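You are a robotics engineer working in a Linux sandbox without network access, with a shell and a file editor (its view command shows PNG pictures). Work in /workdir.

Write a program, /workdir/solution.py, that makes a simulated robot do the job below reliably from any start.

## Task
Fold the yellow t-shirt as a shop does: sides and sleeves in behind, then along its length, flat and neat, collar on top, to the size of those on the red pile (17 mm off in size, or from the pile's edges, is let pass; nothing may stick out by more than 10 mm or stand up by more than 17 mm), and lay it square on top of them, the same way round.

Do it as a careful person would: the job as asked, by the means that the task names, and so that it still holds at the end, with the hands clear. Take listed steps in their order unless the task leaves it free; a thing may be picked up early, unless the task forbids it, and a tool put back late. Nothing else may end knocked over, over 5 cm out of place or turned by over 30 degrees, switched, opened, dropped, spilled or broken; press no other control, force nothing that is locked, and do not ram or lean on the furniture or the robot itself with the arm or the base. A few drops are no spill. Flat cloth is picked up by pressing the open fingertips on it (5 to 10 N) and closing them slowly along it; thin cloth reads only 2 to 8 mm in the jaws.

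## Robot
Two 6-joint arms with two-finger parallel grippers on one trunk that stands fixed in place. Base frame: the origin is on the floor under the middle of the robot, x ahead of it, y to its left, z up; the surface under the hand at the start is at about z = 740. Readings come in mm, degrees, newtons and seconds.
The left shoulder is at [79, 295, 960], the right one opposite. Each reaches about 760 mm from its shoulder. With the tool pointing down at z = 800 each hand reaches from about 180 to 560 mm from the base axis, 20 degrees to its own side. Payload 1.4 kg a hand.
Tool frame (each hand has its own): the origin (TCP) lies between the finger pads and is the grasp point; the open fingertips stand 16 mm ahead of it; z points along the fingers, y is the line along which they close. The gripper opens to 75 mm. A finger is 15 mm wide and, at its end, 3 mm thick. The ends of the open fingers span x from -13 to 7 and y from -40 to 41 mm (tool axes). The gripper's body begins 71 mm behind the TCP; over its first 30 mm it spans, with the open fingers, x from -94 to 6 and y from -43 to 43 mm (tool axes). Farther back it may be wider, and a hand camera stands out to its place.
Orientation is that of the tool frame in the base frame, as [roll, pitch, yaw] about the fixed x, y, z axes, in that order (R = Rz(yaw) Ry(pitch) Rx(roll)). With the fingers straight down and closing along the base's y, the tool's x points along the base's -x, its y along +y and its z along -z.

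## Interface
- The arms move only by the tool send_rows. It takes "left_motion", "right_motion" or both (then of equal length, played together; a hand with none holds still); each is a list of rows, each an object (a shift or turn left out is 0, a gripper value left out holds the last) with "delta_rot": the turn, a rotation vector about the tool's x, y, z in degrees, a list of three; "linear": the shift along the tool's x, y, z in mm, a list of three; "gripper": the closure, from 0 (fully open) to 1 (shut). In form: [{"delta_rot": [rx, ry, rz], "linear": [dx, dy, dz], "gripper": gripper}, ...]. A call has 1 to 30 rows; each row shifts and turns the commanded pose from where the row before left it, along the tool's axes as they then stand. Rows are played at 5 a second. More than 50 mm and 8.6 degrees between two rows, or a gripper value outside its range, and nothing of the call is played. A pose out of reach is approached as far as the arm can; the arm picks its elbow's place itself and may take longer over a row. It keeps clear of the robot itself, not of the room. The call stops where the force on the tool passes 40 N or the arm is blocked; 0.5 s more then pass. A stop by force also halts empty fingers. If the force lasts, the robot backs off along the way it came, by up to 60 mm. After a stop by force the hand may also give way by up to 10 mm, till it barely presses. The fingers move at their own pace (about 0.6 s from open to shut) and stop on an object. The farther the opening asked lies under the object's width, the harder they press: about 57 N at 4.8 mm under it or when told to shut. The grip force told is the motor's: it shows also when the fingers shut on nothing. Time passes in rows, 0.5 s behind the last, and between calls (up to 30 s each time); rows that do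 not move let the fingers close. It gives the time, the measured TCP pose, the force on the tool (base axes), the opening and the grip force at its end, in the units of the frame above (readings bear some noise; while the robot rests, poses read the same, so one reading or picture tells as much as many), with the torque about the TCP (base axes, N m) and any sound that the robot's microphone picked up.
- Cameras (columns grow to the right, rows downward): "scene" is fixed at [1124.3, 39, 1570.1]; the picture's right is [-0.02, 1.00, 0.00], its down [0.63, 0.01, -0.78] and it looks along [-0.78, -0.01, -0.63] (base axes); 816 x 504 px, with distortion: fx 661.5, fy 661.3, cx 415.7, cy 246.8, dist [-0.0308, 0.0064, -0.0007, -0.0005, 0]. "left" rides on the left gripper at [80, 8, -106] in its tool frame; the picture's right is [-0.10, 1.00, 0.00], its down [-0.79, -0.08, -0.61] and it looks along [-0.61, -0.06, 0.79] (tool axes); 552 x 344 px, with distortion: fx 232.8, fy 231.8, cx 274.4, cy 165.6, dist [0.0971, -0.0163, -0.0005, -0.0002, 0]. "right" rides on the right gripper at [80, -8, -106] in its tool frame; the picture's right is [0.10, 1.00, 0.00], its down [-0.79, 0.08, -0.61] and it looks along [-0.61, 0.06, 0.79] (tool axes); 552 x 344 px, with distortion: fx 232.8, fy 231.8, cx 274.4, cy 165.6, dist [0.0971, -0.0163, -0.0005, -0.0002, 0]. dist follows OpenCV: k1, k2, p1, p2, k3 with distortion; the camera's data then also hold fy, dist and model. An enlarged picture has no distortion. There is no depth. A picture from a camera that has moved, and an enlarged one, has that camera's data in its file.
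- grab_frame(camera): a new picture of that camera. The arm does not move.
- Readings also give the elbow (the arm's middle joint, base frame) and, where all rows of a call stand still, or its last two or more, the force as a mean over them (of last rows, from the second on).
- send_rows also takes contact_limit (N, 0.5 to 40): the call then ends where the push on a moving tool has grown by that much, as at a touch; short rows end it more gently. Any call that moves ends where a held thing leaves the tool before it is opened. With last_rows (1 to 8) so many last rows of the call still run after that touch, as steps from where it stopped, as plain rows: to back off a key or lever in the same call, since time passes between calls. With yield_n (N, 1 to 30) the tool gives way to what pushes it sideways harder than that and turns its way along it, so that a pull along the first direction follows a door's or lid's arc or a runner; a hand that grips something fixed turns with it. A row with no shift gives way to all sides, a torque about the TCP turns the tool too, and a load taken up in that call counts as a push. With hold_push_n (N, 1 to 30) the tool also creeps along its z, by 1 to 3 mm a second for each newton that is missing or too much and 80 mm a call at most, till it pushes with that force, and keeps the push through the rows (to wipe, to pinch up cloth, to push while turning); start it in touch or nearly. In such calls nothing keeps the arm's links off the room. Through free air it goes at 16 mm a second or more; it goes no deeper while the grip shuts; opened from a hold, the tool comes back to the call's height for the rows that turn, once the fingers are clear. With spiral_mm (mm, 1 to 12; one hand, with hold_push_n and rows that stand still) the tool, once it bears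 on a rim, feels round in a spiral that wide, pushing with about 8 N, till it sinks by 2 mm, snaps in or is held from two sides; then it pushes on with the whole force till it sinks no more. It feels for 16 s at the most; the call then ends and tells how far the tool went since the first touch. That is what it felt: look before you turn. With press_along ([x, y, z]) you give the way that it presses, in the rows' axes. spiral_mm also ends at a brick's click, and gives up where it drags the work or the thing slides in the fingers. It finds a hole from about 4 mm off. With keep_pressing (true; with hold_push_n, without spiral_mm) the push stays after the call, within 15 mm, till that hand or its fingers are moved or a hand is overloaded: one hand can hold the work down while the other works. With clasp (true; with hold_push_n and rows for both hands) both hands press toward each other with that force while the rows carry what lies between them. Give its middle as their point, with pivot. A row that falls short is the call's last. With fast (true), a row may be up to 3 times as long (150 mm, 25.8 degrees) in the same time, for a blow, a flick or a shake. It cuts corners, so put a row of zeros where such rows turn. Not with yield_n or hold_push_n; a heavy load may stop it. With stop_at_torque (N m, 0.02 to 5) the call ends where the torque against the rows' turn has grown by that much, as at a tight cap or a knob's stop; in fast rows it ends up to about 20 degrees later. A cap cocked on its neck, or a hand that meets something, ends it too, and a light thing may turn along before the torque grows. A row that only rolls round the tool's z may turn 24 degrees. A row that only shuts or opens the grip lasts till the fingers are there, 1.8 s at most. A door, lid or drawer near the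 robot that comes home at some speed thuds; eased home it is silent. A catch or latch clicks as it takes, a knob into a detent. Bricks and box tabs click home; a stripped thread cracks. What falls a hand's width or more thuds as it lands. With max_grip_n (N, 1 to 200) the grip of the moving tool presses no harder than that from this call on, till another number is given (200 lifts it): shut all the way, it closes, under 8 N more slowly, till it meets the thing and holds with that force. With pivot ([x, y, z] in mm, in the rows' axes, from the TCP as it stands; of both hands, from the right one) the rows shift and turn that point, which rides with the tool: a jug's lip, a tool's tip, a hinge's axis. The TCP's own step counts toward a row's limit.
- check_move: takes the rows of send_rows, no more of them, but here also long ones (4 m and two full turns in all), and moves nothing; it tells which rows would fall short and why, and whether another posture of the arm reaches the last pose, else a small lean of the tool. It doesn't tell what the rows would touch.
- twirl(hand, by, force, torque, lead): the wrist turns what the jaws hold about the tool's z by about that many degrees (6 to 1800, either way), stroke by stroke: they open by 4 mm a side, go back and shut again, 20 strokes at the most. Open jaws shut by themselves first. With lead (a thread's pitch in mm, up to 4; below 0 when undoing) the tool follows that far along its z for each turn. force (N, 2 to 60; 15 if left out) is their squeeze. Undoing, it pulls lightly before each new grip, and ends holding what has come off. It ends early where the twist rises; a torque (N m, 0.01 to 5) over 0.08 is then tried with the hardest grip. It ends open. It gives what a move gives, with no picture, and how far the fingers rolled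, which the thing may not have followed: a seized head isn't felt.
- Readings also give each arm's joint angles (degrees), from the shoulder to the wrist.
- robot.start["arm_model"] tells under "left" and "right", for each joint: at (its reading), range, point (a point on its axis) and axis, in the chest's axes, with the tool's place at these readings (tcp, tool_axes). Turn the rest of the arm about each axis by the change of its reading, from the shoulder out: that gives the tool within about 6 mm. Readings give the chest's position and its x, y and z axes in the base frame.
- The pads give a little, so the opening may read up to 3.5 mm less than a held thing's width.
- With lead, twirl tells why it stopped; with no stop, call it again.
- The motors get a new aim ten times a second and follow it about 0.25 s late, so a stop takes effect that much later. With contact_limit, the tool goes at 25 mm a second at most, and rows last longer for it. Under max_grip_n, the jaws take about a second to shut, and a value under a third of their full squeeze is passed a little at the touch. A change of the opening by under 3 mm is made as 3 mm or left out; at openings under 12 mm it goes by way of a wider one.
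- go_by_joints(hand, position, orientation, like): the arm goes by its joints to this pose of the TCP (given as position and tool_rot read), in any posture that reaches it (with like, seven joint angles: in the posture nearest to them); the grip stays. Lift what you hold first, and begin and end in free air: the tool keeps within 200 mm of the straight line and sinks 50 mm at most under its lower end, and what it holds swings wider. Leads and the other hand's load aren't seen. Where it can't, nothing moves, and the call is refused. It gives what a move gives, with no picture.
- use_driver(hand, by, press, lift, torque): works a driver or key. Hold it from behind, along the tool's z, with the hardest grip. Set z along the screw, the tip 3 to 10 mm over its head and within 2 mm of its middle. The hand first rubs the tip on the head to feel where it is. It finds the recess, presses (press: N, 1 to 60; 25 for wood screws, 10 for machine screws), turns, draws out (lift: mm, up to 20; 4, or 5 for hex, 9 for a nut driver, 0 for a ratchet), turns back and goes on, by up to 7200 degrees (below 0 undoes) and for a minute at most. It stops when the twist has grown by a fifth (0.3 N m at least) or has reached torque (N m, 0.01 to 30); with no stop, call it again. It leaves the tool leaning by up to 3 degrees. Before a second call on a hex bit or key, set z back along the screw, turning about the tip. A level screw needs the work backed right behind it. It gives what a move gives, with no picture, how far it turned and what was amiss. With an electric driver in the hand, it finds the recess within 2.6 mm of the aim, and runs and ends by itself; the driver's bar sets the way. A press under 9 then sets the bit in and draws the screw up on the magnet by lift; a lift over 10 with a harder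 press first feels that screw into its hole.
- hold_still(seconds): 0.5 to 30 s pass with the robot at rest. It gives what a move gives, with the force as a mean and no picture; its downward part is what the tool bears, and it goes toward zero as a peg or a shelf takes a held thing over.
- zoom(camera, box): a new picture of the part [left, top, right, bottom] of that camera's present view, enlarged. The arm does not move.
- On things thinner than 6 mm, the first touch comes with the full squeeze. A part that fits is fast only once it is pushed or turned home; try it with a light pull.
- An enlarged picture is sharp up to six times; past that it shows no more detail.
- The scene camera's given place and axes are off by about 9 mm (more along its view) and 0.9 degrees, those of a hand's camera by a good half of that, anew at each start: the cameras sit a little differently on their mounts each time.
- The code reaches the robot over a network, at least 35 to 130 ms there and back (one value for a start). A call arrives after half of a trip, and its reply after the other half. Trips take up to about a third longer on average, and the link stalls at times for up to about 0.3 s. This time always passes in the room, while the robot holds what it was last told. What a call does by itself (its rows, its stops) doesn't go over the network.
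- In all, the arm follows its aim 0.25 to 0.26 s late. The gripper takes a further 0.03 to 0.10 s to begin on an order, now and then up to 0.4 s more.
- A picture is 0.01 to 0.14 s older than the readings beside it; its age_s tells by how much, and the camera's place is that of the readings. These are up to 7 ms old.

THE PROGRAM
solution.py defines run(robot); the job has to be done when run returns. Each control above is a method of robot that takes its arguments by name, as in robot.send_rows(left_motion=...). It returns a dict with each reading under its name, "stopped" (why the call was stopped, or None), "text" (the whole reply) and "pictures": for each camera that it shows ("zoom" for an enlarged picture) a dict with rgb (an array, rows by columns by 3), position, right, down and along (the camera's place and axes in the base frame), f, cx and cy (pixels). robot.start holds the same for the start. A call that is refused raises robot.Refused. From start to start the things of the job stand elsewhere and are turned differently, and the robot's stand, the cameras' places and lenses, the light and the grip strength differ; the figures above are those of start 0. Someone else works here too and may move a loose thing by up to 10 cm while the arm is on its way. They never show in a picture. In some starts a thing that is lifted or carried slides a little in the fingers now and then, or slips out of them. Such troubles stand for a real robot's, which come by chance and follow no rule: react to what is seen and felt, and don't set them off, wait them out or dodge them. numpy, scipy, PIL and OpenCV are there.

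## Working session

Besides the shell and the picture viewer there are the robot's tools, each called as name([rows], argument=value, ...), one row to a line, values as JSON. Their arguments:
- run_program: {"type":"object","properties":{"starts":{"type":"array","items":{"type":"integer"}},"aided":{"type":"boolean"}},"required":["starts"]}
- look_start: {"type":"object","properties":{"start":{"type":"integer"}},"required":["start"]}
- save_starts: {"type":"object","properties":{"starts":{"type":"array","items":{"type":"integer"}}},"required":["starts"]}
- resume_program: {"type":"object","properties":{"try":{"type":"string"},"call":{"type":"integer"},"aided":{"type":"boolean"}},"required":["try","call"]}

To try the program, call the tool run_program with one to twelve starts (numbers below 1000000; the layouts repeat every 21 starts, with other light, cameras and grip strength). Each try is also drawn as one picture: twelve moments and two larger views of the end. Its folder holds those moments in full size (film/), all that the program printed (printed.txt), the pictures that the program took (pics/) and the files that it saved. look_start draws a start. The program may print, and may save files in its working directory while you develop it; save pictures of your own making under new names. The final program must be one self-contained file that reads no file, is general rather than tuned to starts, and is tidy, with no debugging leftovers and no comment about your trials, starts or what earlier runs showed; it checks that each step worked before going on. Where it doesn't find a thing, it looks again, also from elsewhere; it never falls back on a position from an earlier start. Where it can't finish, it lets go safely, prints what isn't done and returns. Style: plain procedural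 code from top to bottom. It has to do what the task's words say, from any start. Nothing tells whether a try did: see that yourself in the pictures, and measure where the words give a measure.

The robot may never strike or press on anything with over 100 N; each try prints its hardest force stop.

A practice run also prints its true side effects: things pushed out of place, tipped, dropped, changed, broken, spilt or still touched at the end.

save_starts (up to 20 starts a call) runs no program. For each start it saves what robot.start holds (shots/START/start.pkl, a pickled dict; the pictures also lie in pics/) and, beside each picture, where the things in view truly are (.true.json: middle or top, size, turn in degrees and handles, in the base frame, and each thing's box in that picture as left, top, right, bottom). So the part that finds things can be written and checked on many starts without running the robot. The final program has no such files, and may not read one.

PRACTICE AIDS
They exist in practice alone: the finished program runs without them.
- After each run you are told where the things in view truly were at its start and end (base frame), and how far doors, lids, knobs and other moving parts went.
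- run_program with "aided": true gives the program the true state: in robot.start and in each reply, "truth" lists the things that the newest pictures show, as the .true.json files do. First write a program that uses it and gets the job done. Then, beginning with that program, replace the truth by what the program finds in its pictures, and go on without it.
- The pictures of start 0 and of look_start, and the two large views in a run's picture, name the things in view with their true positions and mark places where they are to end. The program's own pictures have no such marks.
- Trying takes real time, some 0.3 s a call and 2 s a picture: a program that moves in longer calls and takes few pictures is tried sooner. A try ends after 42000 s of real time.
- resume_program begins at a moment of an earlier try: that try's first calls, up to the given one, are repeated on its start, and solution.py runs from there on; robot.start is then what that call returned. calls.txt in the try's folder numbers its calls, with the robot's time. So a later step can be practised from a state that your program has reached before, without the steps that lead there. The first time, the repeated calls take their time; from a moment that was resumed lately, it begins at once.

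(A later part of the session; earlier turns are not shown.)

```bash
cd /workdir/dev; cat parts/p3_hands.py
```

```text
# ---------------------------------------------------------------- where the hands can work

UNFIT = 100.0                                            # the strain of a posture that can't be taken
EASY = 9.0                                               # the most strain for a move that has to be exact


def off_box(points, low, high):
    """Distance from points to a box, below 0 inside."""
    outside = np.maximum(low - points, points - high)
    return length(np.maximum(outside, 0)) + np.minimum(outside.max(-1), 0)


def off_pile(bot, points):
    return off_box(from_table(bot.pile.pose, points), -bot.pile.size / 2, bot.pile.size / 2)


def off_platform(points):
    return off_box(points, PLATFORM[0, :2], PLATFORM[1, :2])


def lying_room(bot, points):
    """How far points lie inside the part of the table that is free and can be seen."""
    return np.minimum(np.minimum(table_room(bot, points) + 10, off_pile(bot, points) - 10), off_platform(points) + 20)


def pinching_room(bot, hand, points, jaws=None):
    """How far points lie inside the part of the table where a hand can pinch, with its jaws near a bearing if one is given."""
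    way = points - bot.arms[hand].root[:2]
    reach = 662 if jaws is None else 545 + 1.3 * np.minimum(np.abs(wrap(bearing(way) - jaws, 180)) + 25, 90)
    return np.min([reach - length(way), off_platform(points) - 40, table_room(bot, points) - 20, off_pile(bot, points) - 35], 0)


def laying_room(bot, hand, points):
    """How far points lie inside the part of the table where a hand can put cloth down."""
    radius = length(points - bot.arms[hand].root[:2])
    return np.min([720 - radius, off_platform(points) - 40, off_pile(bot, points) - 35], 0)


def lifting_room(bot, hand, tips):
    return np.minimum(765 - length(tips - bot.arms[hand].root), length(tips[..., :2] - bot.arms[hand].root[:2]) - 190)


def pair_room(bot, places):
    """Roughly the room between the arms with their hands at these places, by hand; below 0 where they meet or cross."""
    rooms = []
    for hand in HANDS:
        root = bot.arms[hand].root[:2]
        way, other = places[hand] - root, places[OTHER[hand]] - root
        along = np.clip((other * way).sum(-1) / length(way) ** 2, 0, 1)[..., None]
        behind = SIDE[hand] * wrap(bearing(other) - bearing(way)) > 0
        rooms.append(np.where(behind, -1, 1) * length(other - along * way))
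    return np.where(np.maximum(*rooms) > 0, np.abs(rooms).min(0), -50) - 115


def ease(*rooms):
    """One figure for several margins, each given for a few points: the less, the easier."""
    return sum((np.exp(-np.maximum(room, 0) / 25) + np.maximum(-room, 0) / 4).sum(tuple(range(1, room.ndim))) for room in rooms)


def pinching_cost(bot, hands, poses, grips, jaws):
    """How hard it is for two hands to pinch at once; the grips and the bearing of the jaws are given in the frame of each pose."""
    places = dict(zip(hands, np.moveaxis(placed(poses, grips), 1, 0)))
    return ease(pair_room(bot, places),
                *(pinching_room(bot, hand, places[hand], None if jaws is None else poses[:, 2] + jaws) for hand in hands))


def all_poses(bot):
    """Places on the table near the arms, each with every bearing."""
    poses = np.mgrid[0:860:20, -840:841:20, 0:360:7.5].reshape(3, -1).T
    return poses[(table_room(bot, poses[:, :2]) > 0) & (np.max([laying_room(bot, hand, poses[:, :2]) for hand in HANDS], 0) > -20)]


def best_few(poses, cost, count):
    """Indices of the cheapest poses that differ clearly from each other."""
    chosen = []
    for i in np.argsort(cost)[:600]:
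        if all(length(poses[i, :2] - poses[j, :2]) + 3 * abs(wrap(poses[i, 2] - poses[j, 2])) > 45 for j in chosen):
            chosen.append(i)
    return chosen[:count]


# ---------------------------------------------------------------- postures for a move

PINCH_LEANS = np.array([-35.0, -25, -15, 0, 10, 20, 28, 35, 40, 44])
# Ways to hold a hand that carries cloth: its lean away from the shoulder, its lean sideways and its roll.
STANCES = np.array(list(itertools.product(range(-30, 121, 15), range(-60, 61, 20), range(-120, 121, 15))), float)


def crowding(gap):
    return 3 * np.exp(-np.maximum(gap, 0) / 15) + (gap < 7) * (UNFIT - gap / 3)


def strain(bot, hand, q, others=None):
    """How ill postures suit an arm, by the room left to its joints and around its links."""
    arm = bot.arms[hand]
    balls = arm_balls(arm, q)
    gap = room_around(balls, np.where(off_pile(bot, balls[..., :2]) < BALL_RADII, bot.pile.top, bot.table_z))
    if others is not None:
        gap = np.minimum(gap, room_between(balls, others) - 16)
    room = joint_room(arm, q)
    return 3 * np.exp(-np.maximum(room, 0) / 7) + (room < 2) * (UNFIT - room) + crowding(gap)


def touching_postures(bot, hand, places, jaws, leans):
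    """Postures with both fingertips on a level at these places, the jaws along these bearings."""
    tips = places + 7 * np.abs(np.sin(np.radians(leans)))[..., None] * [0, 0, 1]
    q = joints_for(bot.arms[hand], tips, pointing_down(jaws + 90, leans))
    return q, 0.5 * (leans / 40) ** 2 + 0.3 * (q[..., 5] / 90) ** 2


def stance_tools(arm, tips, stances):
    lean, sideways, roll = np.moveaxis(stances, -1, 0)
    return turn(2, bearing(tips - arm.root)) @ (turn(1, 180 - lean) @ turn(0, sideways) @ turn(2, roll))


def turn_about_vertical(tools, first):
    m = tools @ first.T
    return np.degrees(np.arctan2(m[..., 1, 0] - m[..., 0, 1], m[..., 0, 0] + m[..., 1, 1]))


def plan_hand(bot, hand, tips, jaws, turns, slack, others):
    """Postures that pinch at the first of these places of the tip and go through the rest, and how far they miss what is wanted.

    The jaws should close along the bearing `jaws`, and then turn by `turns`. The two figures in `slack` tell
    by how many degrees each may be missed. Near the table the fingers should point down.
    """
    arm = bot.arms[hand]
    heights = tips[:, 2] - tips[[0, -1], 2].max()
    slacks = slack[1] * (1 + np.maximum(heights, 0) / 150)
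    miss, leans = (x.ravel() for x in np.meshgrid(np.arange(0, 360, 10.0), PINCH_LEANS))
    q, cost = touching_postures(bot, hand, tips[0], jaws + miss, leans)
    rolls = q[:, 5:] + SIDE[hand] * (turns - wrap(bearing(tips - arm.root) - bearing(tips[0] - arm.root)))
    misses = (wrap(miss, 180) / slack[0]) ** 2
    best = np.argmin(cost + misses + strain(bot, hand, q, None if others is None else others[0])
                     + (np.maximum(np.abs(rolls) - 100, 0) / slacks).max(1) ** 2)
    start, first = q[best], tip_pose(arm, q[best])[1]

    tips, others = tips[1:], None if others is None else others[1:]
    tools = stance_tools(arm, tips[:, None], STANCES)
    q = joints_for(arm, tips[:, None], tools)
    costs = (strain(bot, hand, q, None if others is None else others[:, None])
             + tools[..., 2, 2] * (0.4 + 2.5 * np.exp(-np.maximum(heights[1:, None], 0) / 60))
             + (wrap(turn_about_vertical(tools, first) - turns[1:, None]) / slacks[1:, None]) ** 2)
    kept = np.argsort(costs, 1)[:, :200]
    total, last, links = np.zeros(1), start[None], []
    for postures, cost, keep in zip(q, costs, kept):
        steps = total + (((postures[keep, None] - last) / 30) ** 2).sum(-1)
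        links.append(steps.argmin(1))
        total, last = steps.min(1) + cost[keep], postures[keep]
    chosen = [total.argmin()]
    for link in links[:0:-1]:
        chosen.insert(0, link[chosen[0]])
    stances = STANCES[kept[np.arange(len(tips)), chosen]]
    rough, smooth = (joints_for(arm, tips, stance_tools(arm, tips, s))
                     for s in (stances, ndimage.gaussian_filter1d(stances, 0.8, axis=0, mode="nearest")))
    path = np.vstack([start, np.where(strain(bot, hand, smooth, others)[:, None] < UNFIT - 3, smooth, rough)])
    twisted = wrap(turn_about_vertical(tip_pose(arm, path[-1])[1], first) - turns[-1])
    return path, misses[best] + 0.5 * (twisted / slack[1]) ** 2


def plan_move(bot, tracks, jaws, turns, slack, comb=(0, 0, 0)):
    """A move for one or two hands: each pinches at the start of its track, carries along it, opens and combs on.

    `tracks` and `jaws` are given by hand; see plan_hand for the rest.
    """
    tracks = {hand: np.vstack([track, track[-1] + np.outer([0.5, 1], comb)]) for hand, track in tracks.items()}
    count = len(next(iter(tracks.values())))
    turns = np.r_[turns, [turns[-1]] * 2]
    balls = {hand: None if hand in tracks else arm_balls(bot.arms[hand], np.tile(PARKED, (count, 1))) for hand in HANDS}
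    paths, misses = {}, {}
    for hand in list(tracks) * len(tracks):
        paths[hand], misses[hand] = plan_hand(bot, hand, tracks[hand], jaws[hand], turns, slack, balls[OTHER[hand]])
        balls[hand] = arm_balls(bot.arms[hand], paths[hand])
    total = sum(misses[hand] + strain(bot, hand, paths[hand], balls[OTHER[hand]]).max() for hand in paths)
    return SimpleNamespace(paths=paths, strain=total, opening=36.0, speeds=220.0, follows=np.zeros((2, 2)))


def easiest(moves):
    return min(moves, key=lambda move: move.strain)


def shifted(bot, hand, q, shift):
    tip, tool = tip_pose(bot.arms[hand], q)
    return joints_for(bot.arms[hand], tip + shift, tool)


def backed_off(bot, hand, q, height):
    """The posture q with the hand raised, and drawn back along its fingers as far as the arm needs."""
    tool = tip_pose(bot.arms[hand], q)[1]
    share = np.linspace(0, 1, 5)[:, None]
    options = shifted(bot, hand, q, height * ((1 - share) * [0, 0, 1] + share * tool[:, 2] / min(tool[2, 2], -0.6)))
    return options[np.argmin(strain(bot, hand, options) + share[:, 0])]


# ---------------------------------------------------------------- pinching and carrying

PINCH_FORCE = 7.0


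def holding(bot, hand):
    return 0.8 < bot.reply[hand + "_gripper_width"] < 25


def hover(bot, paths, opening):
    """Bring the hands above the starts of their paths; a hand with none goes out of the way."""
    for _ in range(2):
        arrived = travel(bot, {hand: backed_off(bot, hand, paths[hand][0], 130) if hand in paths else PARKED for hand in HANDS}, opening)
        regain_aim(bot)
        if arrived:
            break
    return arrived


def pinch(bot, move):
    """Press the open fingertips on the cloth and close them slowly. Tells whether all hands hold cloth."""
    paths = {hand: [backed_off(bot, hand, path[0], height) for height in (30, 4)]
             + [pushing(bot.arms[hand], path[0], [0, 0, -force]) for force in PINCH_FORCE + 0.15 * np.arange(-3, 4)]
             for hand, path in move.paths.items()}
    return (hover(bot, move.paths, move.opening)
            and play(bot, paths, [None] * 4 + [*between(move.opening, 13, 3), 0], np.r_[260, [130] * 8])
            and all(holding(bot, hand) for hand in paths))


def let_go(bot, combs):
    """Open the fingers, comb on through the postures given for each hand, and lift the hands off the cloth."""
    regain_aim(bot)
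    paths = {}
    for hand, comb in combs.items():
        postures = [shifted(bot, hand, joints_aimed(bot, hand), [0, 0, z]) for z in (0.5, 0)] + list(comb)
        paths[hand] = postures + [backed_off(bot, hand, postures[-1], height) for height in (25, 80, 160)]
    play(bot, paths, [32], np.r_[[140] * (len(postures) + 1), 300, 450])


def carry_out(bot, move):
    """Pinch, carry and let go. Tells whether the cloth stayed in the fingers all the way.

    Where a hand has pinched a little off its mark, its track ends off by the matrix `move.follows` times as much.
    """
    dev_move(bot, move)  #DEV
    if not pinch(bot, move):
        dev_note(bot, "missed", move)  #DEV
        let_go(bot, {hand: [] for hand in move.paths})
        return False
    dev_note(bot, "got", move)  #DEV
    paths = {}
    for hand, path in move.paths.items():
        off = (tip_now(bot, hand) - tip_pose(bot.arms[hand], path[0])[0])[:2]
        paths[hand] = shifted(bot, hand, path[1:], at_height(between(off, move.follows @ off, len(path) - 1), 0))
    done = (play(bot, {hand: path[:-2] for hand, path in paths.items()}, speed=move.speeds)
            and all(holding(bot, hand) for hand in paths))
    dev_note(bot, "laid" if done else "lost", move)  #DEV
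    if not done and any(holding(bot, hand) for hand in paths):
        regain_aim(bot)
        reached = sum(length(tip_pose(bot.arms[hand], path[:-3])[0] - tip_now(bot, hand)) for hand, path in paths.items()).argmin()
        play(bot, {hand: path[reached + 1:-2] for hand, path in paths.items()})
    let_go(bot, {hand: path[-2:] if done else [] for hand, path in paths.items()})
    return done


# ---------------------------------------------------------------- sliding the shirt to where the arms can work

SLIDE_FORCE = 3.0


def sliding_postures(bot, hand, track, angles):
    """A few ways, each with its strain, to keep the open fingertips on cloth that moves along a track and turns by these angles."""
    leans = np.arange(-35, 51, 2.5)
    jaws = np.arange(0, 360, 15.0)[:, None, None] + angles[:, None]
    q, cost = touching_postures(bot, hand, at_height(track[:, None], bot.table_z + 4), jaws, leans)
    cost = cost + strain(bot, hand, q)
    pick = np.round(ndimage.gaussian_filter1d(cost.argmin(2).astype(float), 0.8, axis=1, mode="nearest")).astype(int)
    q, cost = np.take_along_axis(q, pick[..., None, None], 2)[:, :, 0], np.take_along_axis(cost, pick[..., None], 2)[..., 0]
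    cost = cost.max(1) + UNFIT * (np.abs(np.diff(q, axis=1)).max((1, 2)) > 60)
    return [(cost[i], q[i]) for i in np.argsort(cost)[:6]]


def places_to_press(bot, shirt, poses):
    """Choices of hands and of points in the shirt's frame by which it can be drawn through these poses, each with a cost."""
    cloth = from_table(poses[0], shirt.points[::150])
    if np.ptp(cloth, axis=0).max() < 300:
        middle = to_table(poses[-1], cloth.mean(0))
        return [((hand,), from_table(poses[-1], [middle + offset * unit(bot.arms[hand].root[:2] - middle)]), offset / 20)
                for offset in (0, 40) for hand in HANDS]
    points = np.mgrid[-450:450:25, -250:251:25].reshape(2, -1).T.astype(float)
    points = points[map_value(shirt.distance, to_table(poses[0], points)) < -48]
    left, right = (x.ravel() for x in np.indices((len(points),) * 2))
    tracks = np.moveaxis(placed(poses, points), 1, 0)
    ways = unit(from_table(poses[0], to_table(poses[1], cloth)) - cloth)
    pushed = np.maximum(((cloth - points[:, None]) * ways).sum(-1), 0) + 0.4 * length(cloth - points[:, None])
    cost = (np.minimum(pushed[left], pushed[right]) ** 2).mean(1) / 70 ** 2 + (220 / (length(points[left] - points[right]) + 1)) ** 4
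    cost += 3 * (ease(pinching_room(bot, "left", tracks) - 25)[left] + ease(pinching_room(bot, "right", tracks) - 25)[right]
                 + ease(pair_room(bot, {"left": tracks[left], "right": tracks[right]}) - 15)) / len(poses)
    return [(HANDS, points[[left[i], right[i]]], (cost[i] - cost.min()) / 2) for i in np.argsort(cost)[:40:10]]


def plan_slide(bot, shirt, pose, goal, swing):
    """The move that presses on the shirt and slides it to a goal, while its middle goes straight and it turns by `swing`."""
    middle = from_table(pose, shirt.points.mean(0))
    first, last = moved(pose, *middle), np.r_[to_table(goal, middle), pose[2] + swing]
    poses = moved(np.linspace(first, last, int(max(length(last[:2] - first[:2]) / 35, abs(swing) / 9, 2)) + 2), *-middle)
    rooms = lying_room(bot, placed(poses, from_table(pose, shirt.outline[::8]))).min(1)
    best = SimpleNamespace(strain=np.inf)
    if rooms.min() < min(rooms[0], rooms[-1], 0) - 8:
        return best
    for hands, points, extra in places_to_press(bot, shirt, poses):
        tracks = np.moveaxis(placed(poses, points), 1, 0)
        for choice in itertools.product(*(sliding_postures(bot, hand, track, poses[:, 2]) for hand, track in zip(hands, tracks))):
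            paths = {hand: q for hand, (_, q) in zip(hands, choice)}
            gap = room_between(*(arm_balls(bot.arms[hand], paths.get(hand, PARKED)) for hand in HANDS)).min()
            total = extra + sum(cost for cost, _ in choice) + crowding(gap - 16)
            if total < best.strain:
                best = SimpleNamespace(strain=total, paths=paths, goal=poses[-1])
        if best.strain < 2.5:
            break
    return best


def slide(bot, move):
    dev_move(bot, move)  #DEV
    paths = {}
    for hand, q in move.paths.items():
        ways = unit(np.gradient(tip_pose(bot.arms[hand], q)[0] * [1, 1, 0], axis=0))
        ways[0] = 0
        paths[hand] = [backed_off(bot, hand, q[0], height) for height in (40, 12)] + list(
            pushing(bot.arms[hand], q, SLIDE_FORCE * (0.5 * ways[:, None] - [0, 0, 1])))
    if hover(bot, move.paths, FULL_OPENING):
        play(bot, paths, speed=np.r_[260, 130, 130, [200] * (len(q) - 1)])
        dev_note(bot, "slid", move)  #DEV
        regain_aim(bot)
        play(bot, {hand: [backed_off(bot, hand, joints_now(bot, hand), z) for z in (1, 30, 130)] for hand in paths},
             speed=np.array([200, 200, 400]))


def make_way(bot, shirt, pose, cost_at, plan_at):
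    """Slide the shirt toward a pose at which the next move is easy, and give the pose that it should then have.

    `cost_at` tells roughly how hard that move is at many poses, and `plan_at` plans it at one.
    """
    middle = from_table(pose, shirt.points.mean(0))
    rim = cv2.approxPolyDP(cv2.convexHull(from_table(pose, shirt.outline).astype(np.float32)), 10, True)[:, 0]
    rim = np.vstack([rim, (rim + np.roll(rim, 1, 0)) / 2])
    middles = all_poses(bot)
    goals = moved(middles, *-middle)
    rooms = lying_room(bot, placed(goals, rim)).min(1)
    middles, goals, rooms = (x[rooms > -15] for x in (middles, goals, rooms))
    cost = (cost_at(goals) + ease(rooms) + length(middles[:, :2] - shirt.points.mean(0)) / 250
            + np.abs(wrap(goals[:, 2] - pose[2])) / 60
            + ease(np.max([715 - length(middles[:, :2] - bot.arms[hand].root[:2]) for hand in HANDS], 0)))
    goals = [goal for goal in goals[best_few(middles, cost, 6)] if plan_at(goal).strain < EASY - 2]
    for share, goal in itertools.product((1, 0.7, 0.45, 0.25), goals):
        swing = wrap(goal[2] - pose[2])
        for swing in [swing, swing - 360 * np.sign(swing)][:1 + (abs(swing) > 140)]:
            partway = np.r_[(1 - share) * to_table(pose, middle) + share * to_table(goal, middle), pose[2] + share * swing]
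            move = plan_slide(bot, shirt, pose, moved(partway, *-middle), share * swing)
            if move.strain < 7:
                dev_say("make way", pose, "->", goal, "share", share)  #DEV
                slide(bot, move)
                return move.goal
    return None
```

```bash
cd /workdir/dev; cat parts/p4_spread.py parts/p5_fold.py
```

```text
# ---------------------------------------------------------------- spreading the shirt

LONGEST_HANG = 520.0
SHOULDER = np.array([-44.0, 144])


def way_up(first, top, level, hang, count=6):
    """Places through which a hand lifts cloth till it hangs free above `top`, and the share of the way."""
    share = np.linspace(0, 1, count + 1)
    heights = first[2] + 30 + (level + hang + 15 - first[2] - 30) * (1 - (1 - share) ** 1.3)
    return np.vstack([first, at_height(first[:2] + (top - first[:2]) * share[:, None] ** 1.3, heights)]), np.r_[0, share]


def way_down(lay, level, hang, run):
    """Places through which a hand lays hanging cloth out behind it; it draws the cloth at first and ends steeply."""
    share = np.array([0.87, 0.72, 0.56, 0.4, 0.26, 0.13, 0.05, 0])
    return at_height(lay[:2] - run * share[:, None] ** 1.35 * heading(lay[2]), level + 15 + hang * share)


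def plan_draw_out(bot, grip, jaws):
    """The move that lifts the shirt at one grip and lays it out in a line, so that its lowest point trails."""
    lays = all_poses(bot)
    lying = [[-x, y] for x in (120, 300, 470) for y in (-90, 90)]
    lays = lays[lying_room(bot, placed(lays, lying)).min(1) > -60]
    tops = moved(lays, -LONGEST_HANG)[:, :2]
    common = ease(lying_room(bot, placed(lays, lying)), off_platform(tops) - 30) + length(tops - grip) / 1500
    for ends in ([[0, 0], [-410, 40]], [[0, 0], [-480, -40]]):
        common += np.min([pinching_cost(bot, hands, lays, ends, None) for hands in (HANDS, HANDS[::-1])], 0) / 2
    options = []
    for hand in HANDS:
        cost = common + ease(laying_room(bot, hand, lays[:, :2]), pinching_room(bot, hand, grip[None]),
                             lifting_room(bot, hand, at_height(tops, bot.table_z + LONGEST_HANG + 15)))
        options += [(cost[i], hand, lays[i], tops[i]) for i in best_few(lays, cost, 3)]
    for _, hand, lay, top in sorted(options, key=lambda option: option[0]):
        track = np.vstack([way_up(at_height(grip, bot.table_z), top, bot.table_z, LONGEST_HANG)[0],
                           way_down(lay, bot.table_z, LONGEST_HANG, LONGEST_HANG)])
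        move = plan_move(bot, {hand: track}, {hand: jaws}, np.zeros(len(track)), (50, 1000))
        if move.strain < UNFIT - 3:
            move.kind, move.lay, move.lying = "line", lay, to_table(lay, lying + [[20, 0], [-LONGEST_HANG, 0]])
            move.speeds = np.r_[150, [480] * 6, [400] * 5, [260] * 3]
            return move


def swing_to(hands, apart, lays, side):
    """How far the line between two hands turns, without their crossing, from the bearing `apart` to its place in each lay."""
    ahead = 90 * SIDE[hands[0]]
    return wrap(lays[..., 2] + 90 * side - ahead) - wrap(apart - ahead)


def laying_cost(bot, hands, lays, side, cloth):
    """How hard it is for two hands to lay hanging cloth out, the first hand ending on this side (1 left) of each lay."""
    ends, tops = (dict(zip(hands, np.moveaxis(placed(lays, mirrored([x, side * cloth.span / 2])), 1, 0))) for x in (0, -cloth.run))
    cost = ease(pair_room(bot, ends), pair_room(bot, tops))
    for hand in hands:
        cost += ease(710 - length(ends[hand] - bot.arms[hand].root[:2]), off_platform(ends[hand]) - 40, off_platform(tops[hand]) - 15,
                     lifting_room(bot, hand, at_height(tops[hand], cloth.level + cloth.hang + 15)) + 10)
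    return cost


def plan_lay(bot, hands, grips, jaws, lay, side, cloth, over=None):
    """The move that lifts cloth at two grips and lays it out; with `over`, it rises above that place before it travels."""
    apart = grips[0] - grips[1]
    swing = swing_to(hands, bearing(apart), lay, side)
    first, top = at_height(grips.mean(0), bot.table_z), moved(lay, -cloth.run)[:2]
    if over is None:
        up, share = way_up(first, top, cloth.level, cloth.hang)
    else:
        up, _ = way_up(first, over, cloth.level, cloth.hang, 4)
        across = between(up[-1], np.r_[top, up[-1, 2]], max(length(top - over) / 55, abs(swing) / 13, 2))
        up, share = np.vstack([up, across]), np.r_[np.zeros(len(up)), between(0, 1, len(across))]
    middles = np.vstack([up, way_down(lay, cloth.level, cloth.hang, cloth.run)])
    share = np.r_[share, np.ones(len(middles) - len(share))]
    spans = length(apart) + (cloth.span - length(apart)) * share
    halves = at_height(heading(bearing(apart) + swing * share) * spans[:, None] / 2, 0)
    move = plan_move(bot, dict(zip(hands, (middles + halves, middles - halves))), dict(zip(hands, jaws)), swing * share,
                     cloth.slack, np.r_[cloth.comb * heading(lay[2]), 0])
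    move.lay, move.speeds = lay, np.r_[150, [min(cloth.hang + 60, 380)] * (len(middles) - 5), [200] * 3]
    return move


def plan_spread(bot, kind, grips, jaws, cloth, lying, wanted):
    """The best move that lifts the shirt at two grips, stretches it and lays it out behind the hands; None if there is none.

    `lying` are points of the cloth in the frame of a lay in which the first grip ends on the left.
    `wanted(lays, side)` gives the further cost of each lay in which the first grip ends on that side.
    """
    options = []
    for side in (1, -1):
        lays = all_poses(bot)
        rooms = lying_room(bot, placed(lays, np.vstack([lying * [1, side], mirrored([-cloth.run, 120])])))
        lays, rooms = lays[rooms.min(1) > -50], rooms[rooms.min(1) > -50]
        common = ease(rooms) + wanted(lays, side)
        for hands in (HANDS, HANDS[::-1]):
            cost = (common + laying_cost(bot, hands, lays, side, cloth) + pinching_cost(bot, hands, np.zeros((1, 3)), grips, None)
                    + 0.5 * (swing_to(hands, bearing(grips[0] - grips[1]), lays, side) / 120) ** 2)
            options += [(cost[i], hands, side, lays[i]) for i in best_few(lays, cost, 4)]
    best = None
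    for cost, hands, side, lay in sorted(options, key=lambda option: option[0])[:8]:
        if best and best.cost < cost + 1.5:
            break
        move = plan_lay(bot, hands, grips, jaws, lay, side, cloth)
        move.kind, move.cost, move.lying = kind, cost + move.strain / 3, to_table(lay, lying * [1, side])
        if move.strain < UNFIT - 3 and (best is None or move.cost < best.cost):
            best = move
    return best


def regrip_cost(bot, poses, grips, jaws=None):
    return np.min([pinching_cost(bot, hands, poses, grips, jaws) for hands in (HANDS, HANDS[::-1])], 0)


def plan_by_ends(bot, shirt, ends):
    """Spread a shirt that lies in a line by its two ends; if the first is a cuff, the shoulders come to trail."""
    grips, jaws = zip(*(grip_at_tip(shirt, end) for end in ends))
    cloth = SimpleNamespace(span=length(grips[0] - grips[1]) + 30, hang=320, run=335, level=bot.table_z, slack=(50, 70), comb=0)
    lying = np.vstack([mirrored(point) for point in ((10, 250), (-160, 200), (-310, 140))])

    def wanted(lays, side):
        return sum(regrip_cost(bot, lays, [[-175, way * 165], [-280, -way * 90]]) for way in (1, -1)) / 2

    return plan_spread(bot, "ends", np.array(grips), jaws, cloth, lying, wanted)


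def plan_by_shoulders(bot, shirt, pose, face_up):
    """Lay the shirt out flat by its shoulders, if possible face down and where it is easily folded."""
    shoulder = dev_shoulder(SHOULDER)  #DEV
    grips = grips_near(shirt, pose, mirrored(shoulder + [10, 5]), 14)
    x = shoulder[0] - 14
    cloth = SimpleNamespace(span=length(grips[0] - grips[1]) + 10, hang=SHIRT_LENGTH + x, run=SHIRT_LENGTH + x + 45,
                            level=bot.table_z, slack=(35, 30), comb=25)

    def wanted(lays, side):
        if face_up == (side < 0):
            return folding_cost(bot, moved(lays, -x))
        return 8 + regrip_cost(bot, lays, mirrored([0, shoulder[1]]), 0)

    return plan_spread(bot, "shoulders", to_table(pose, grips), [pose[2]] * 2, cloth, SHIRT_CORNERS[[2, 5, 8, 10, 13, 16]] - [x, 0], wanted)


def plan_by_hem(bot, shirt, pose):
    """Lay the shirt out by the corners of its hem, so that the shoulders come to trail."""
    grips = grips_near(shirt, pose, mirrored(HEM_CORNER), 13)
    cloth = SimpleNamespace(span=length(grips[0] - grips[1]) + 10, hang=415, run=450, level=bot.table_z, slack=(45, 45), comb=25)
    lying = np.vstack([mirrored(point) for point in ((15, 155), (-290, 220), (-415, 60))])
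    return plan_spread(bot, "hem", to_table(pose, grips), [pose[2]] * 2, cloth, lying,
                       lambda lays, side: regrip_cost(bot, lays, mirrored([-360, SHOULDER[1]]), 0))


def lies_flat(shirt, pose, part):
    gaps, fits = rim_gaps(shirt, pose)
    dev_say("flat?", pose, "fit %.2f" % fits[part & BODY_RIM].mean(), "gap %.0f" % gaps[part & (BODY_RIM | YOKE_RIM)].max(), "cuffs", map_value(shirt.distance, to_table(pose, mirrored(CUFF))))  #DEV
    return fits[part & BODY_RIM].mean() > 0.55 and gaps[part & (BODY_RIM | YOKE_RIM)].max() < 25


def plan_sleeve(bot, shirt, pose, side):
    """The move that draws a drooping sleeve out to its place."""
    x, y = from_table(pose, shirt.outline).T
    tip = shirt.outline[np.argmax(np.where((x > -290) & (x < -60), side * y - 0.3 * x, 0))]
    grip = grips_near(shirt, pose, from_table(pose, tip[None]), 11)
    move = plan_pull(bot, pose, grip, (CUFF * [1, side])[None], 14)
    move.kind, move.lying, move.opening = "sleeve", to_table(pose, SHIRT_CORNERS), 26
    return move if move.strain < 3 * EASY else None


def plan_opening(bot, shirt, last):
    """The move that opens a shirt further, by what its outline shows of it; `last` is the move before, if that worked."""
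    move = None
    if len(shirt.points) * CELL ** 2 > 65000:
        top, _ = match_rim(shirt, TOP_RIM)
        hem, hem_share = match_rim(shirt, HEM_RIM)
        gaps, fits = rim_gaps(shirt, top)
        dev_say("top?", top, "top %.2f yoke %.2f gap %.0f cover %.2f hem %.2f" % (fits[TOP_RIM].mean(), fits[YOKE_RIM].mean(), np.abs(gaps[YOKE_RIM]).max(), covered(shirt, top, (-150, -120), (-45, 120)), hem_share), dev_neck(bot, top))  #DEV
        if fits[YOKE_RIM].mean() > 0.53 and np.abs(gaps[YOKE_RIM]).max() < 28 and covered(shirt, top, (-150, -120), (-45, 120)) > 0.75:
            move = plan_by_shoulders(bot, shirt, top, shows_front(bot, top))
        if not move and hem_share > 0.72:
            move = plan_by_hem(bot, shirt, hem)
    drawn = last is not None and last.kind == "line"
    along = from_table(last.lay, shirt.outline)[:, 0] if drawn else 0
    if not move and drawn and np.ptp(along) > 435:
        move = plan_by_ends(bot, shirt, [tip_near(shirt, shirt.outline[i], 25) for i in (along.argmax(), along.argmin())])
    if not move:
        out_of_reach = np.maximum(25 - np.max([pinching_room(bot, hand, shirt.outline) for hand in HANDS], 0), 0)
        cost = cloth_around(shirt, 40) + out_of_reach / 100 + 0.001 * along
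        if not drawn:
            cuff = to_table(match_rim(shirt, CUFF_RIM)[0], HALF_SHIRT[5:7])
            cost += 0.004 * length(shirt.outline[:, None] - cuff).min(1)
        move = plan_draw_out(bot, *grip_at_tip(shirt, shirt.outline[cost.argmin()]))
    if not move:
        raise GiveUp("the shirt is not spread out: no hand can lift it")
    return move


def spread(bot):
    """Work on the shirt till it lies flat and face down; gives it and its pose."""
    shirt, last, drawn_sleeves = find_shirt(bot, None, 8), None, set()
    for _ in range(20):
        pose, _ = match_rim(shirt, BODY_RIM)
        if lies_flat(shirt, pose, True) and not shows_front(bot, pose):
            short = [side for side in (1, -1) if side not in drawn_sleeves and map_value(shirt.distance, to_table(pose, [CUFF * [1, side]]))[0] > 15]
            if not short:
                return shirt, pose
            drawn_sleeves.add(short[0])
            move = plan_sleeve(bot, shirt, pose, short[0])
            if not move:
                continue
        else:
            move, drawn_sleeves = plan_opening(bot, shirt, last), set()
        last = move if carry_out(bot, move) else None
        shirt = find_shirt(bot, move.lying if last else np.vstack([move.lying, shirt.outline[::20]]))
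    raise GiveUp("the shirt is not spread out")
# ---------------------------------------------------------------- folding

FOLDED = np.array([226.0, 188.0])
BEND = 12.0                                              # a fold comes to lie so far inside the line that the hands are mirrored about
SIDE_GRIPS = np.array([CUFF + [12, 0], HEM_CORNER])


def arc(start, end, level, last_height):
    """A flat arc that turns a flap over without pulling at the cloth that lies."""
    share = np.linspace(0, 1, 9)
    heights = last_height * share + (10 + 0.3 * length(end - start)) * np.sin(np.pi * share)
    return at_height(start + (end - start) * (1 - np.cos(np.pi * share[:, None])) / 2, level + heights)


def plan_pull(bot, pose, grips, ends, last_height):
    """The move that pinches at one or two grips and turns the cloth over to these ends, all in the frame of a pose."""
    starts, ends = to_table(pose, grips), to_table(pose, ends)
    way = unit((ends - starts).mean(0))
    tracks = [arc(start, end, bot.table_z, last_height) for start, end in zip(starts, ends)]
    move = easiest(plan_move(bot, dict(zip(hands, tracks)), dict.fromkeys(hands, bearing(way)), np.zeros(len(tracks[0])),
                             (30, 25), np.r_[30 * way, -7]) for hands in itertools.permutations(HANDS, len(grips)))
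    move.follows = np.eye(2) - 2 * np.outer(way, way)
    return move


def pull_cost(bot, poses, grips, ends):
    """Roughly how hard that move is, with two hands, at each of many poses."""
    way = unit(np.mean(ends - grips, 0))
    costs = []
    for hands in (HANDS, HANDS[::-1]):
        places = dict(zip(hands, np.moveaxis(placed(poses, ends + 15 * way), 1, 0)))
        costs.append(pinching_cost(bot, hands, poses, grips, bearing(way))
                     + ease(pair_room(bot, places), *(laying_room(bot, hand, places[hand]) for hand in hands)))
    return np.min(costs, 0)


def side_cost(bot, poses, side):
    grips = (SIDE_GRIPS - [-8, 13]) * [1, side]
    return pull_cost(bot, poses, grips, grips * [1, -1] + [0, side * (FOLDED[1] + 2 * BEND)])


def hem_cost(bot, poses):
    grips = mirrored([15 - SHIRT_LENGTH, FOLDED[1] / 2 - 15])
    return pull_cost(bot, poses, grips, grips * [-1, 1] - [2 * (FOLDED[0] + BEND), 0])


def folding_cost(bot, poses):
    """How hard it is to fold a shirt that lies flat at these poses; between the folds it can be slid, at a price."""
    sides = [side_cost(bot, poses, side) for side in (1, -1)]
    return np.minimum(*sides) + 0.6 * np.minimum(np.maximum(*sides), 4) + 0.4 * np.minimum(hem_cost(bot, poses), 4)


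def folded_edge(shirt, pose, side):
    """The straight edge on one side of a shirt, as the pose of its point beside the collar."""
    x, y = from_table(pose, shirt.outline).T
    on_edge = (side * y > 20) & (x > 25 - SHIRT_LENGTH) & (x < -45)
    if on_edge.sum() > 40:
        slope, offset = np.polyfit(x[on_edge], y[on_edge], 1)
        dev_say("edge", side, "at", side * offset, side * (offset - 430 * slope), "rough", np.abs(y[on_edge] - slope * x[on_edge] - offset).max())  #DEV
        if np.std(y[on_edge] - slope * x[on_edge]) < 8 and abs(slope) < 0.1 and abs(side * (offset - 100 * slope) - FOLDED[1] / 2) < 25:
            return moved(pose, 0, offset, np.degrees(np.arctan(slope)))
    raise Spoilt("a side is not folded in straight")


def find_unfolded(bot, pose, folded_side):
    """Look at a shirt that should lie flat near a pose, but for one folded side (0 for none)."""
    shirt = find_shirt(bot, to_table(pose, SHIRT_CORNERS), 5)
    part = RIM_Y * folded_side < 55
    pose, _ = match_rim(shirt, BODY_RIM & part, pose[2] + np.arange(-36, 37, 3.0))
    if not lies_flat(shirt, pose, part):
        raise Spoilt("the shirt no longer lies flat")
    return shirt, pose


def find_folded(bot, pose, size, height):
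    """Look at a shirt that should lie folded to about this size near a pose."""
    shirt = find_shirt(bot, to_table(pose, corners_of(size + 40)), height)
    pose, seen = measure_folded(shirt, pose[2])
    dev_folded(bot, shirt, pose, seen)  #DEV
    if np.abs(seen - size).max() > 45:
        raise Spoilt("the shirt is not folded to its size")
    return shirt, pose, seen


def try_move(bot, shirt, pose, cost_at, plan_at):
    """Do the move that `plan_at` plans, or else slide the shirt to where it is easier.

    Gives the move if it was done, and the pose at which the shirt is to be looked for.
    """
    move = plan_at(pose)
    dev_say("try at", pose, "strain %.1f" % move.strain, "rough %.1f" % cost_at(pose[None])[0])  #DEV
    if move.strain > EASY or cost_at(pose[None])[0] > EASY + 3:
        goal = make_way(bot, shirt, pose, cost_at, plan_at)
        if goal is not None:
            return None, goal
        if move.strain > 4 * EASY:
            raise GiveUp("the shirt is not folded: the arms can't reach round it")
    if carry_out(bot, move):
        return move, pose
    bot.misses += 1
    return None, pose


def fold_side(bot, shirt, pose, side, folded_side):
    """Fold one side in with its sleeve; gives the pose at which the shirt then lies."""
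    bot.misses = 0
    for _ in range(8):
        line = np.array([0, side * (FOLDED[1] / 2 + BEND), 0])
        if folded_side:
            edge = moved(folded_edge(shirt, pose, folded_side), 0, side * (FOLDED[1] + BEND))
            line = np.r_[from_table(pose, edge[:2]), edge[2] - pose[2]]
        grips = grips_near(shirt, pose, SIDE_GRIPS * [1, side], 13 + 3 * bot.misses)
        ends = to_table(line, from_table(line, grips) * [1, -1])

        def cost_at(poses):
            return pull_cost(bot, poses, grips, ends) + 0.4 * np.minimum(hem_cost(bot, poses) if folded_side else side_cost(bot, poses, -side), 4)

        def plan_at(pose):
            move = plan_pull(bot, pose, grips, ends, 24)
            move.kind, move.opening = "side", 26 + 5 * bot.misses
            return move

        move, pose = try_move(bot, shirt, pose, cost_at, plan_at)
        if move:
            return pose
        shirt, pose = find_unfolded(bot, pose, folded_side)
    raise Spoilt("a side is not folded in")


def fold_length(bot, pose):
    """Fold the hem of the long strip, whose middle is near this pose, up to the shoulders; gives the pose of the pack."""
    bot.misses = 0
    for _ in range(8):
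        shirt, pose, size = find_folded(bot, pose, np.array([SHIRT_LENGTH, FOLDED[1]]), 7)
        grips = grips_near(shirt, pose, corners_of(size)[1:3], 15 + 3 * bot.misses)
        ends = grips * [-1, 1] + [size[0] - 2 * (FOLDED[0] + BEND), 0]

        def plan_at(pose):
            move = plan_pull(bot, pose, grips, ends, 30)
            move.kind, move.opening = "length", 30 + 5 * bot.misses
            return move

        move, pose = try_move(bot, shirt, pose, lambda poses: pull_cost(bot, poses, grips, ends), plan_at)
        if move:
            return moved(pose, (size[0] - FOLDED[0]) / 2)
    raise Spoilt("the shirt is not folded along its length")


def fold(bot, shirt, pose):
    """Fold a shirt that lies flat and face down; gives the pose of the pack, which is still face down."""
    first = min((1, -1), key=lambda side: side_cost(bot, pose[None], side)[0])
    pose = fold_side(bot, shirt, pose, first, 0)
    shirt, pose = find_unfolded(bot, pose, first)
    pose = fold_side(bot, shirt, pose, -first, first)
    return fold_length(bot, moved(pose, -SHIRT_LENGTH / 2))
```

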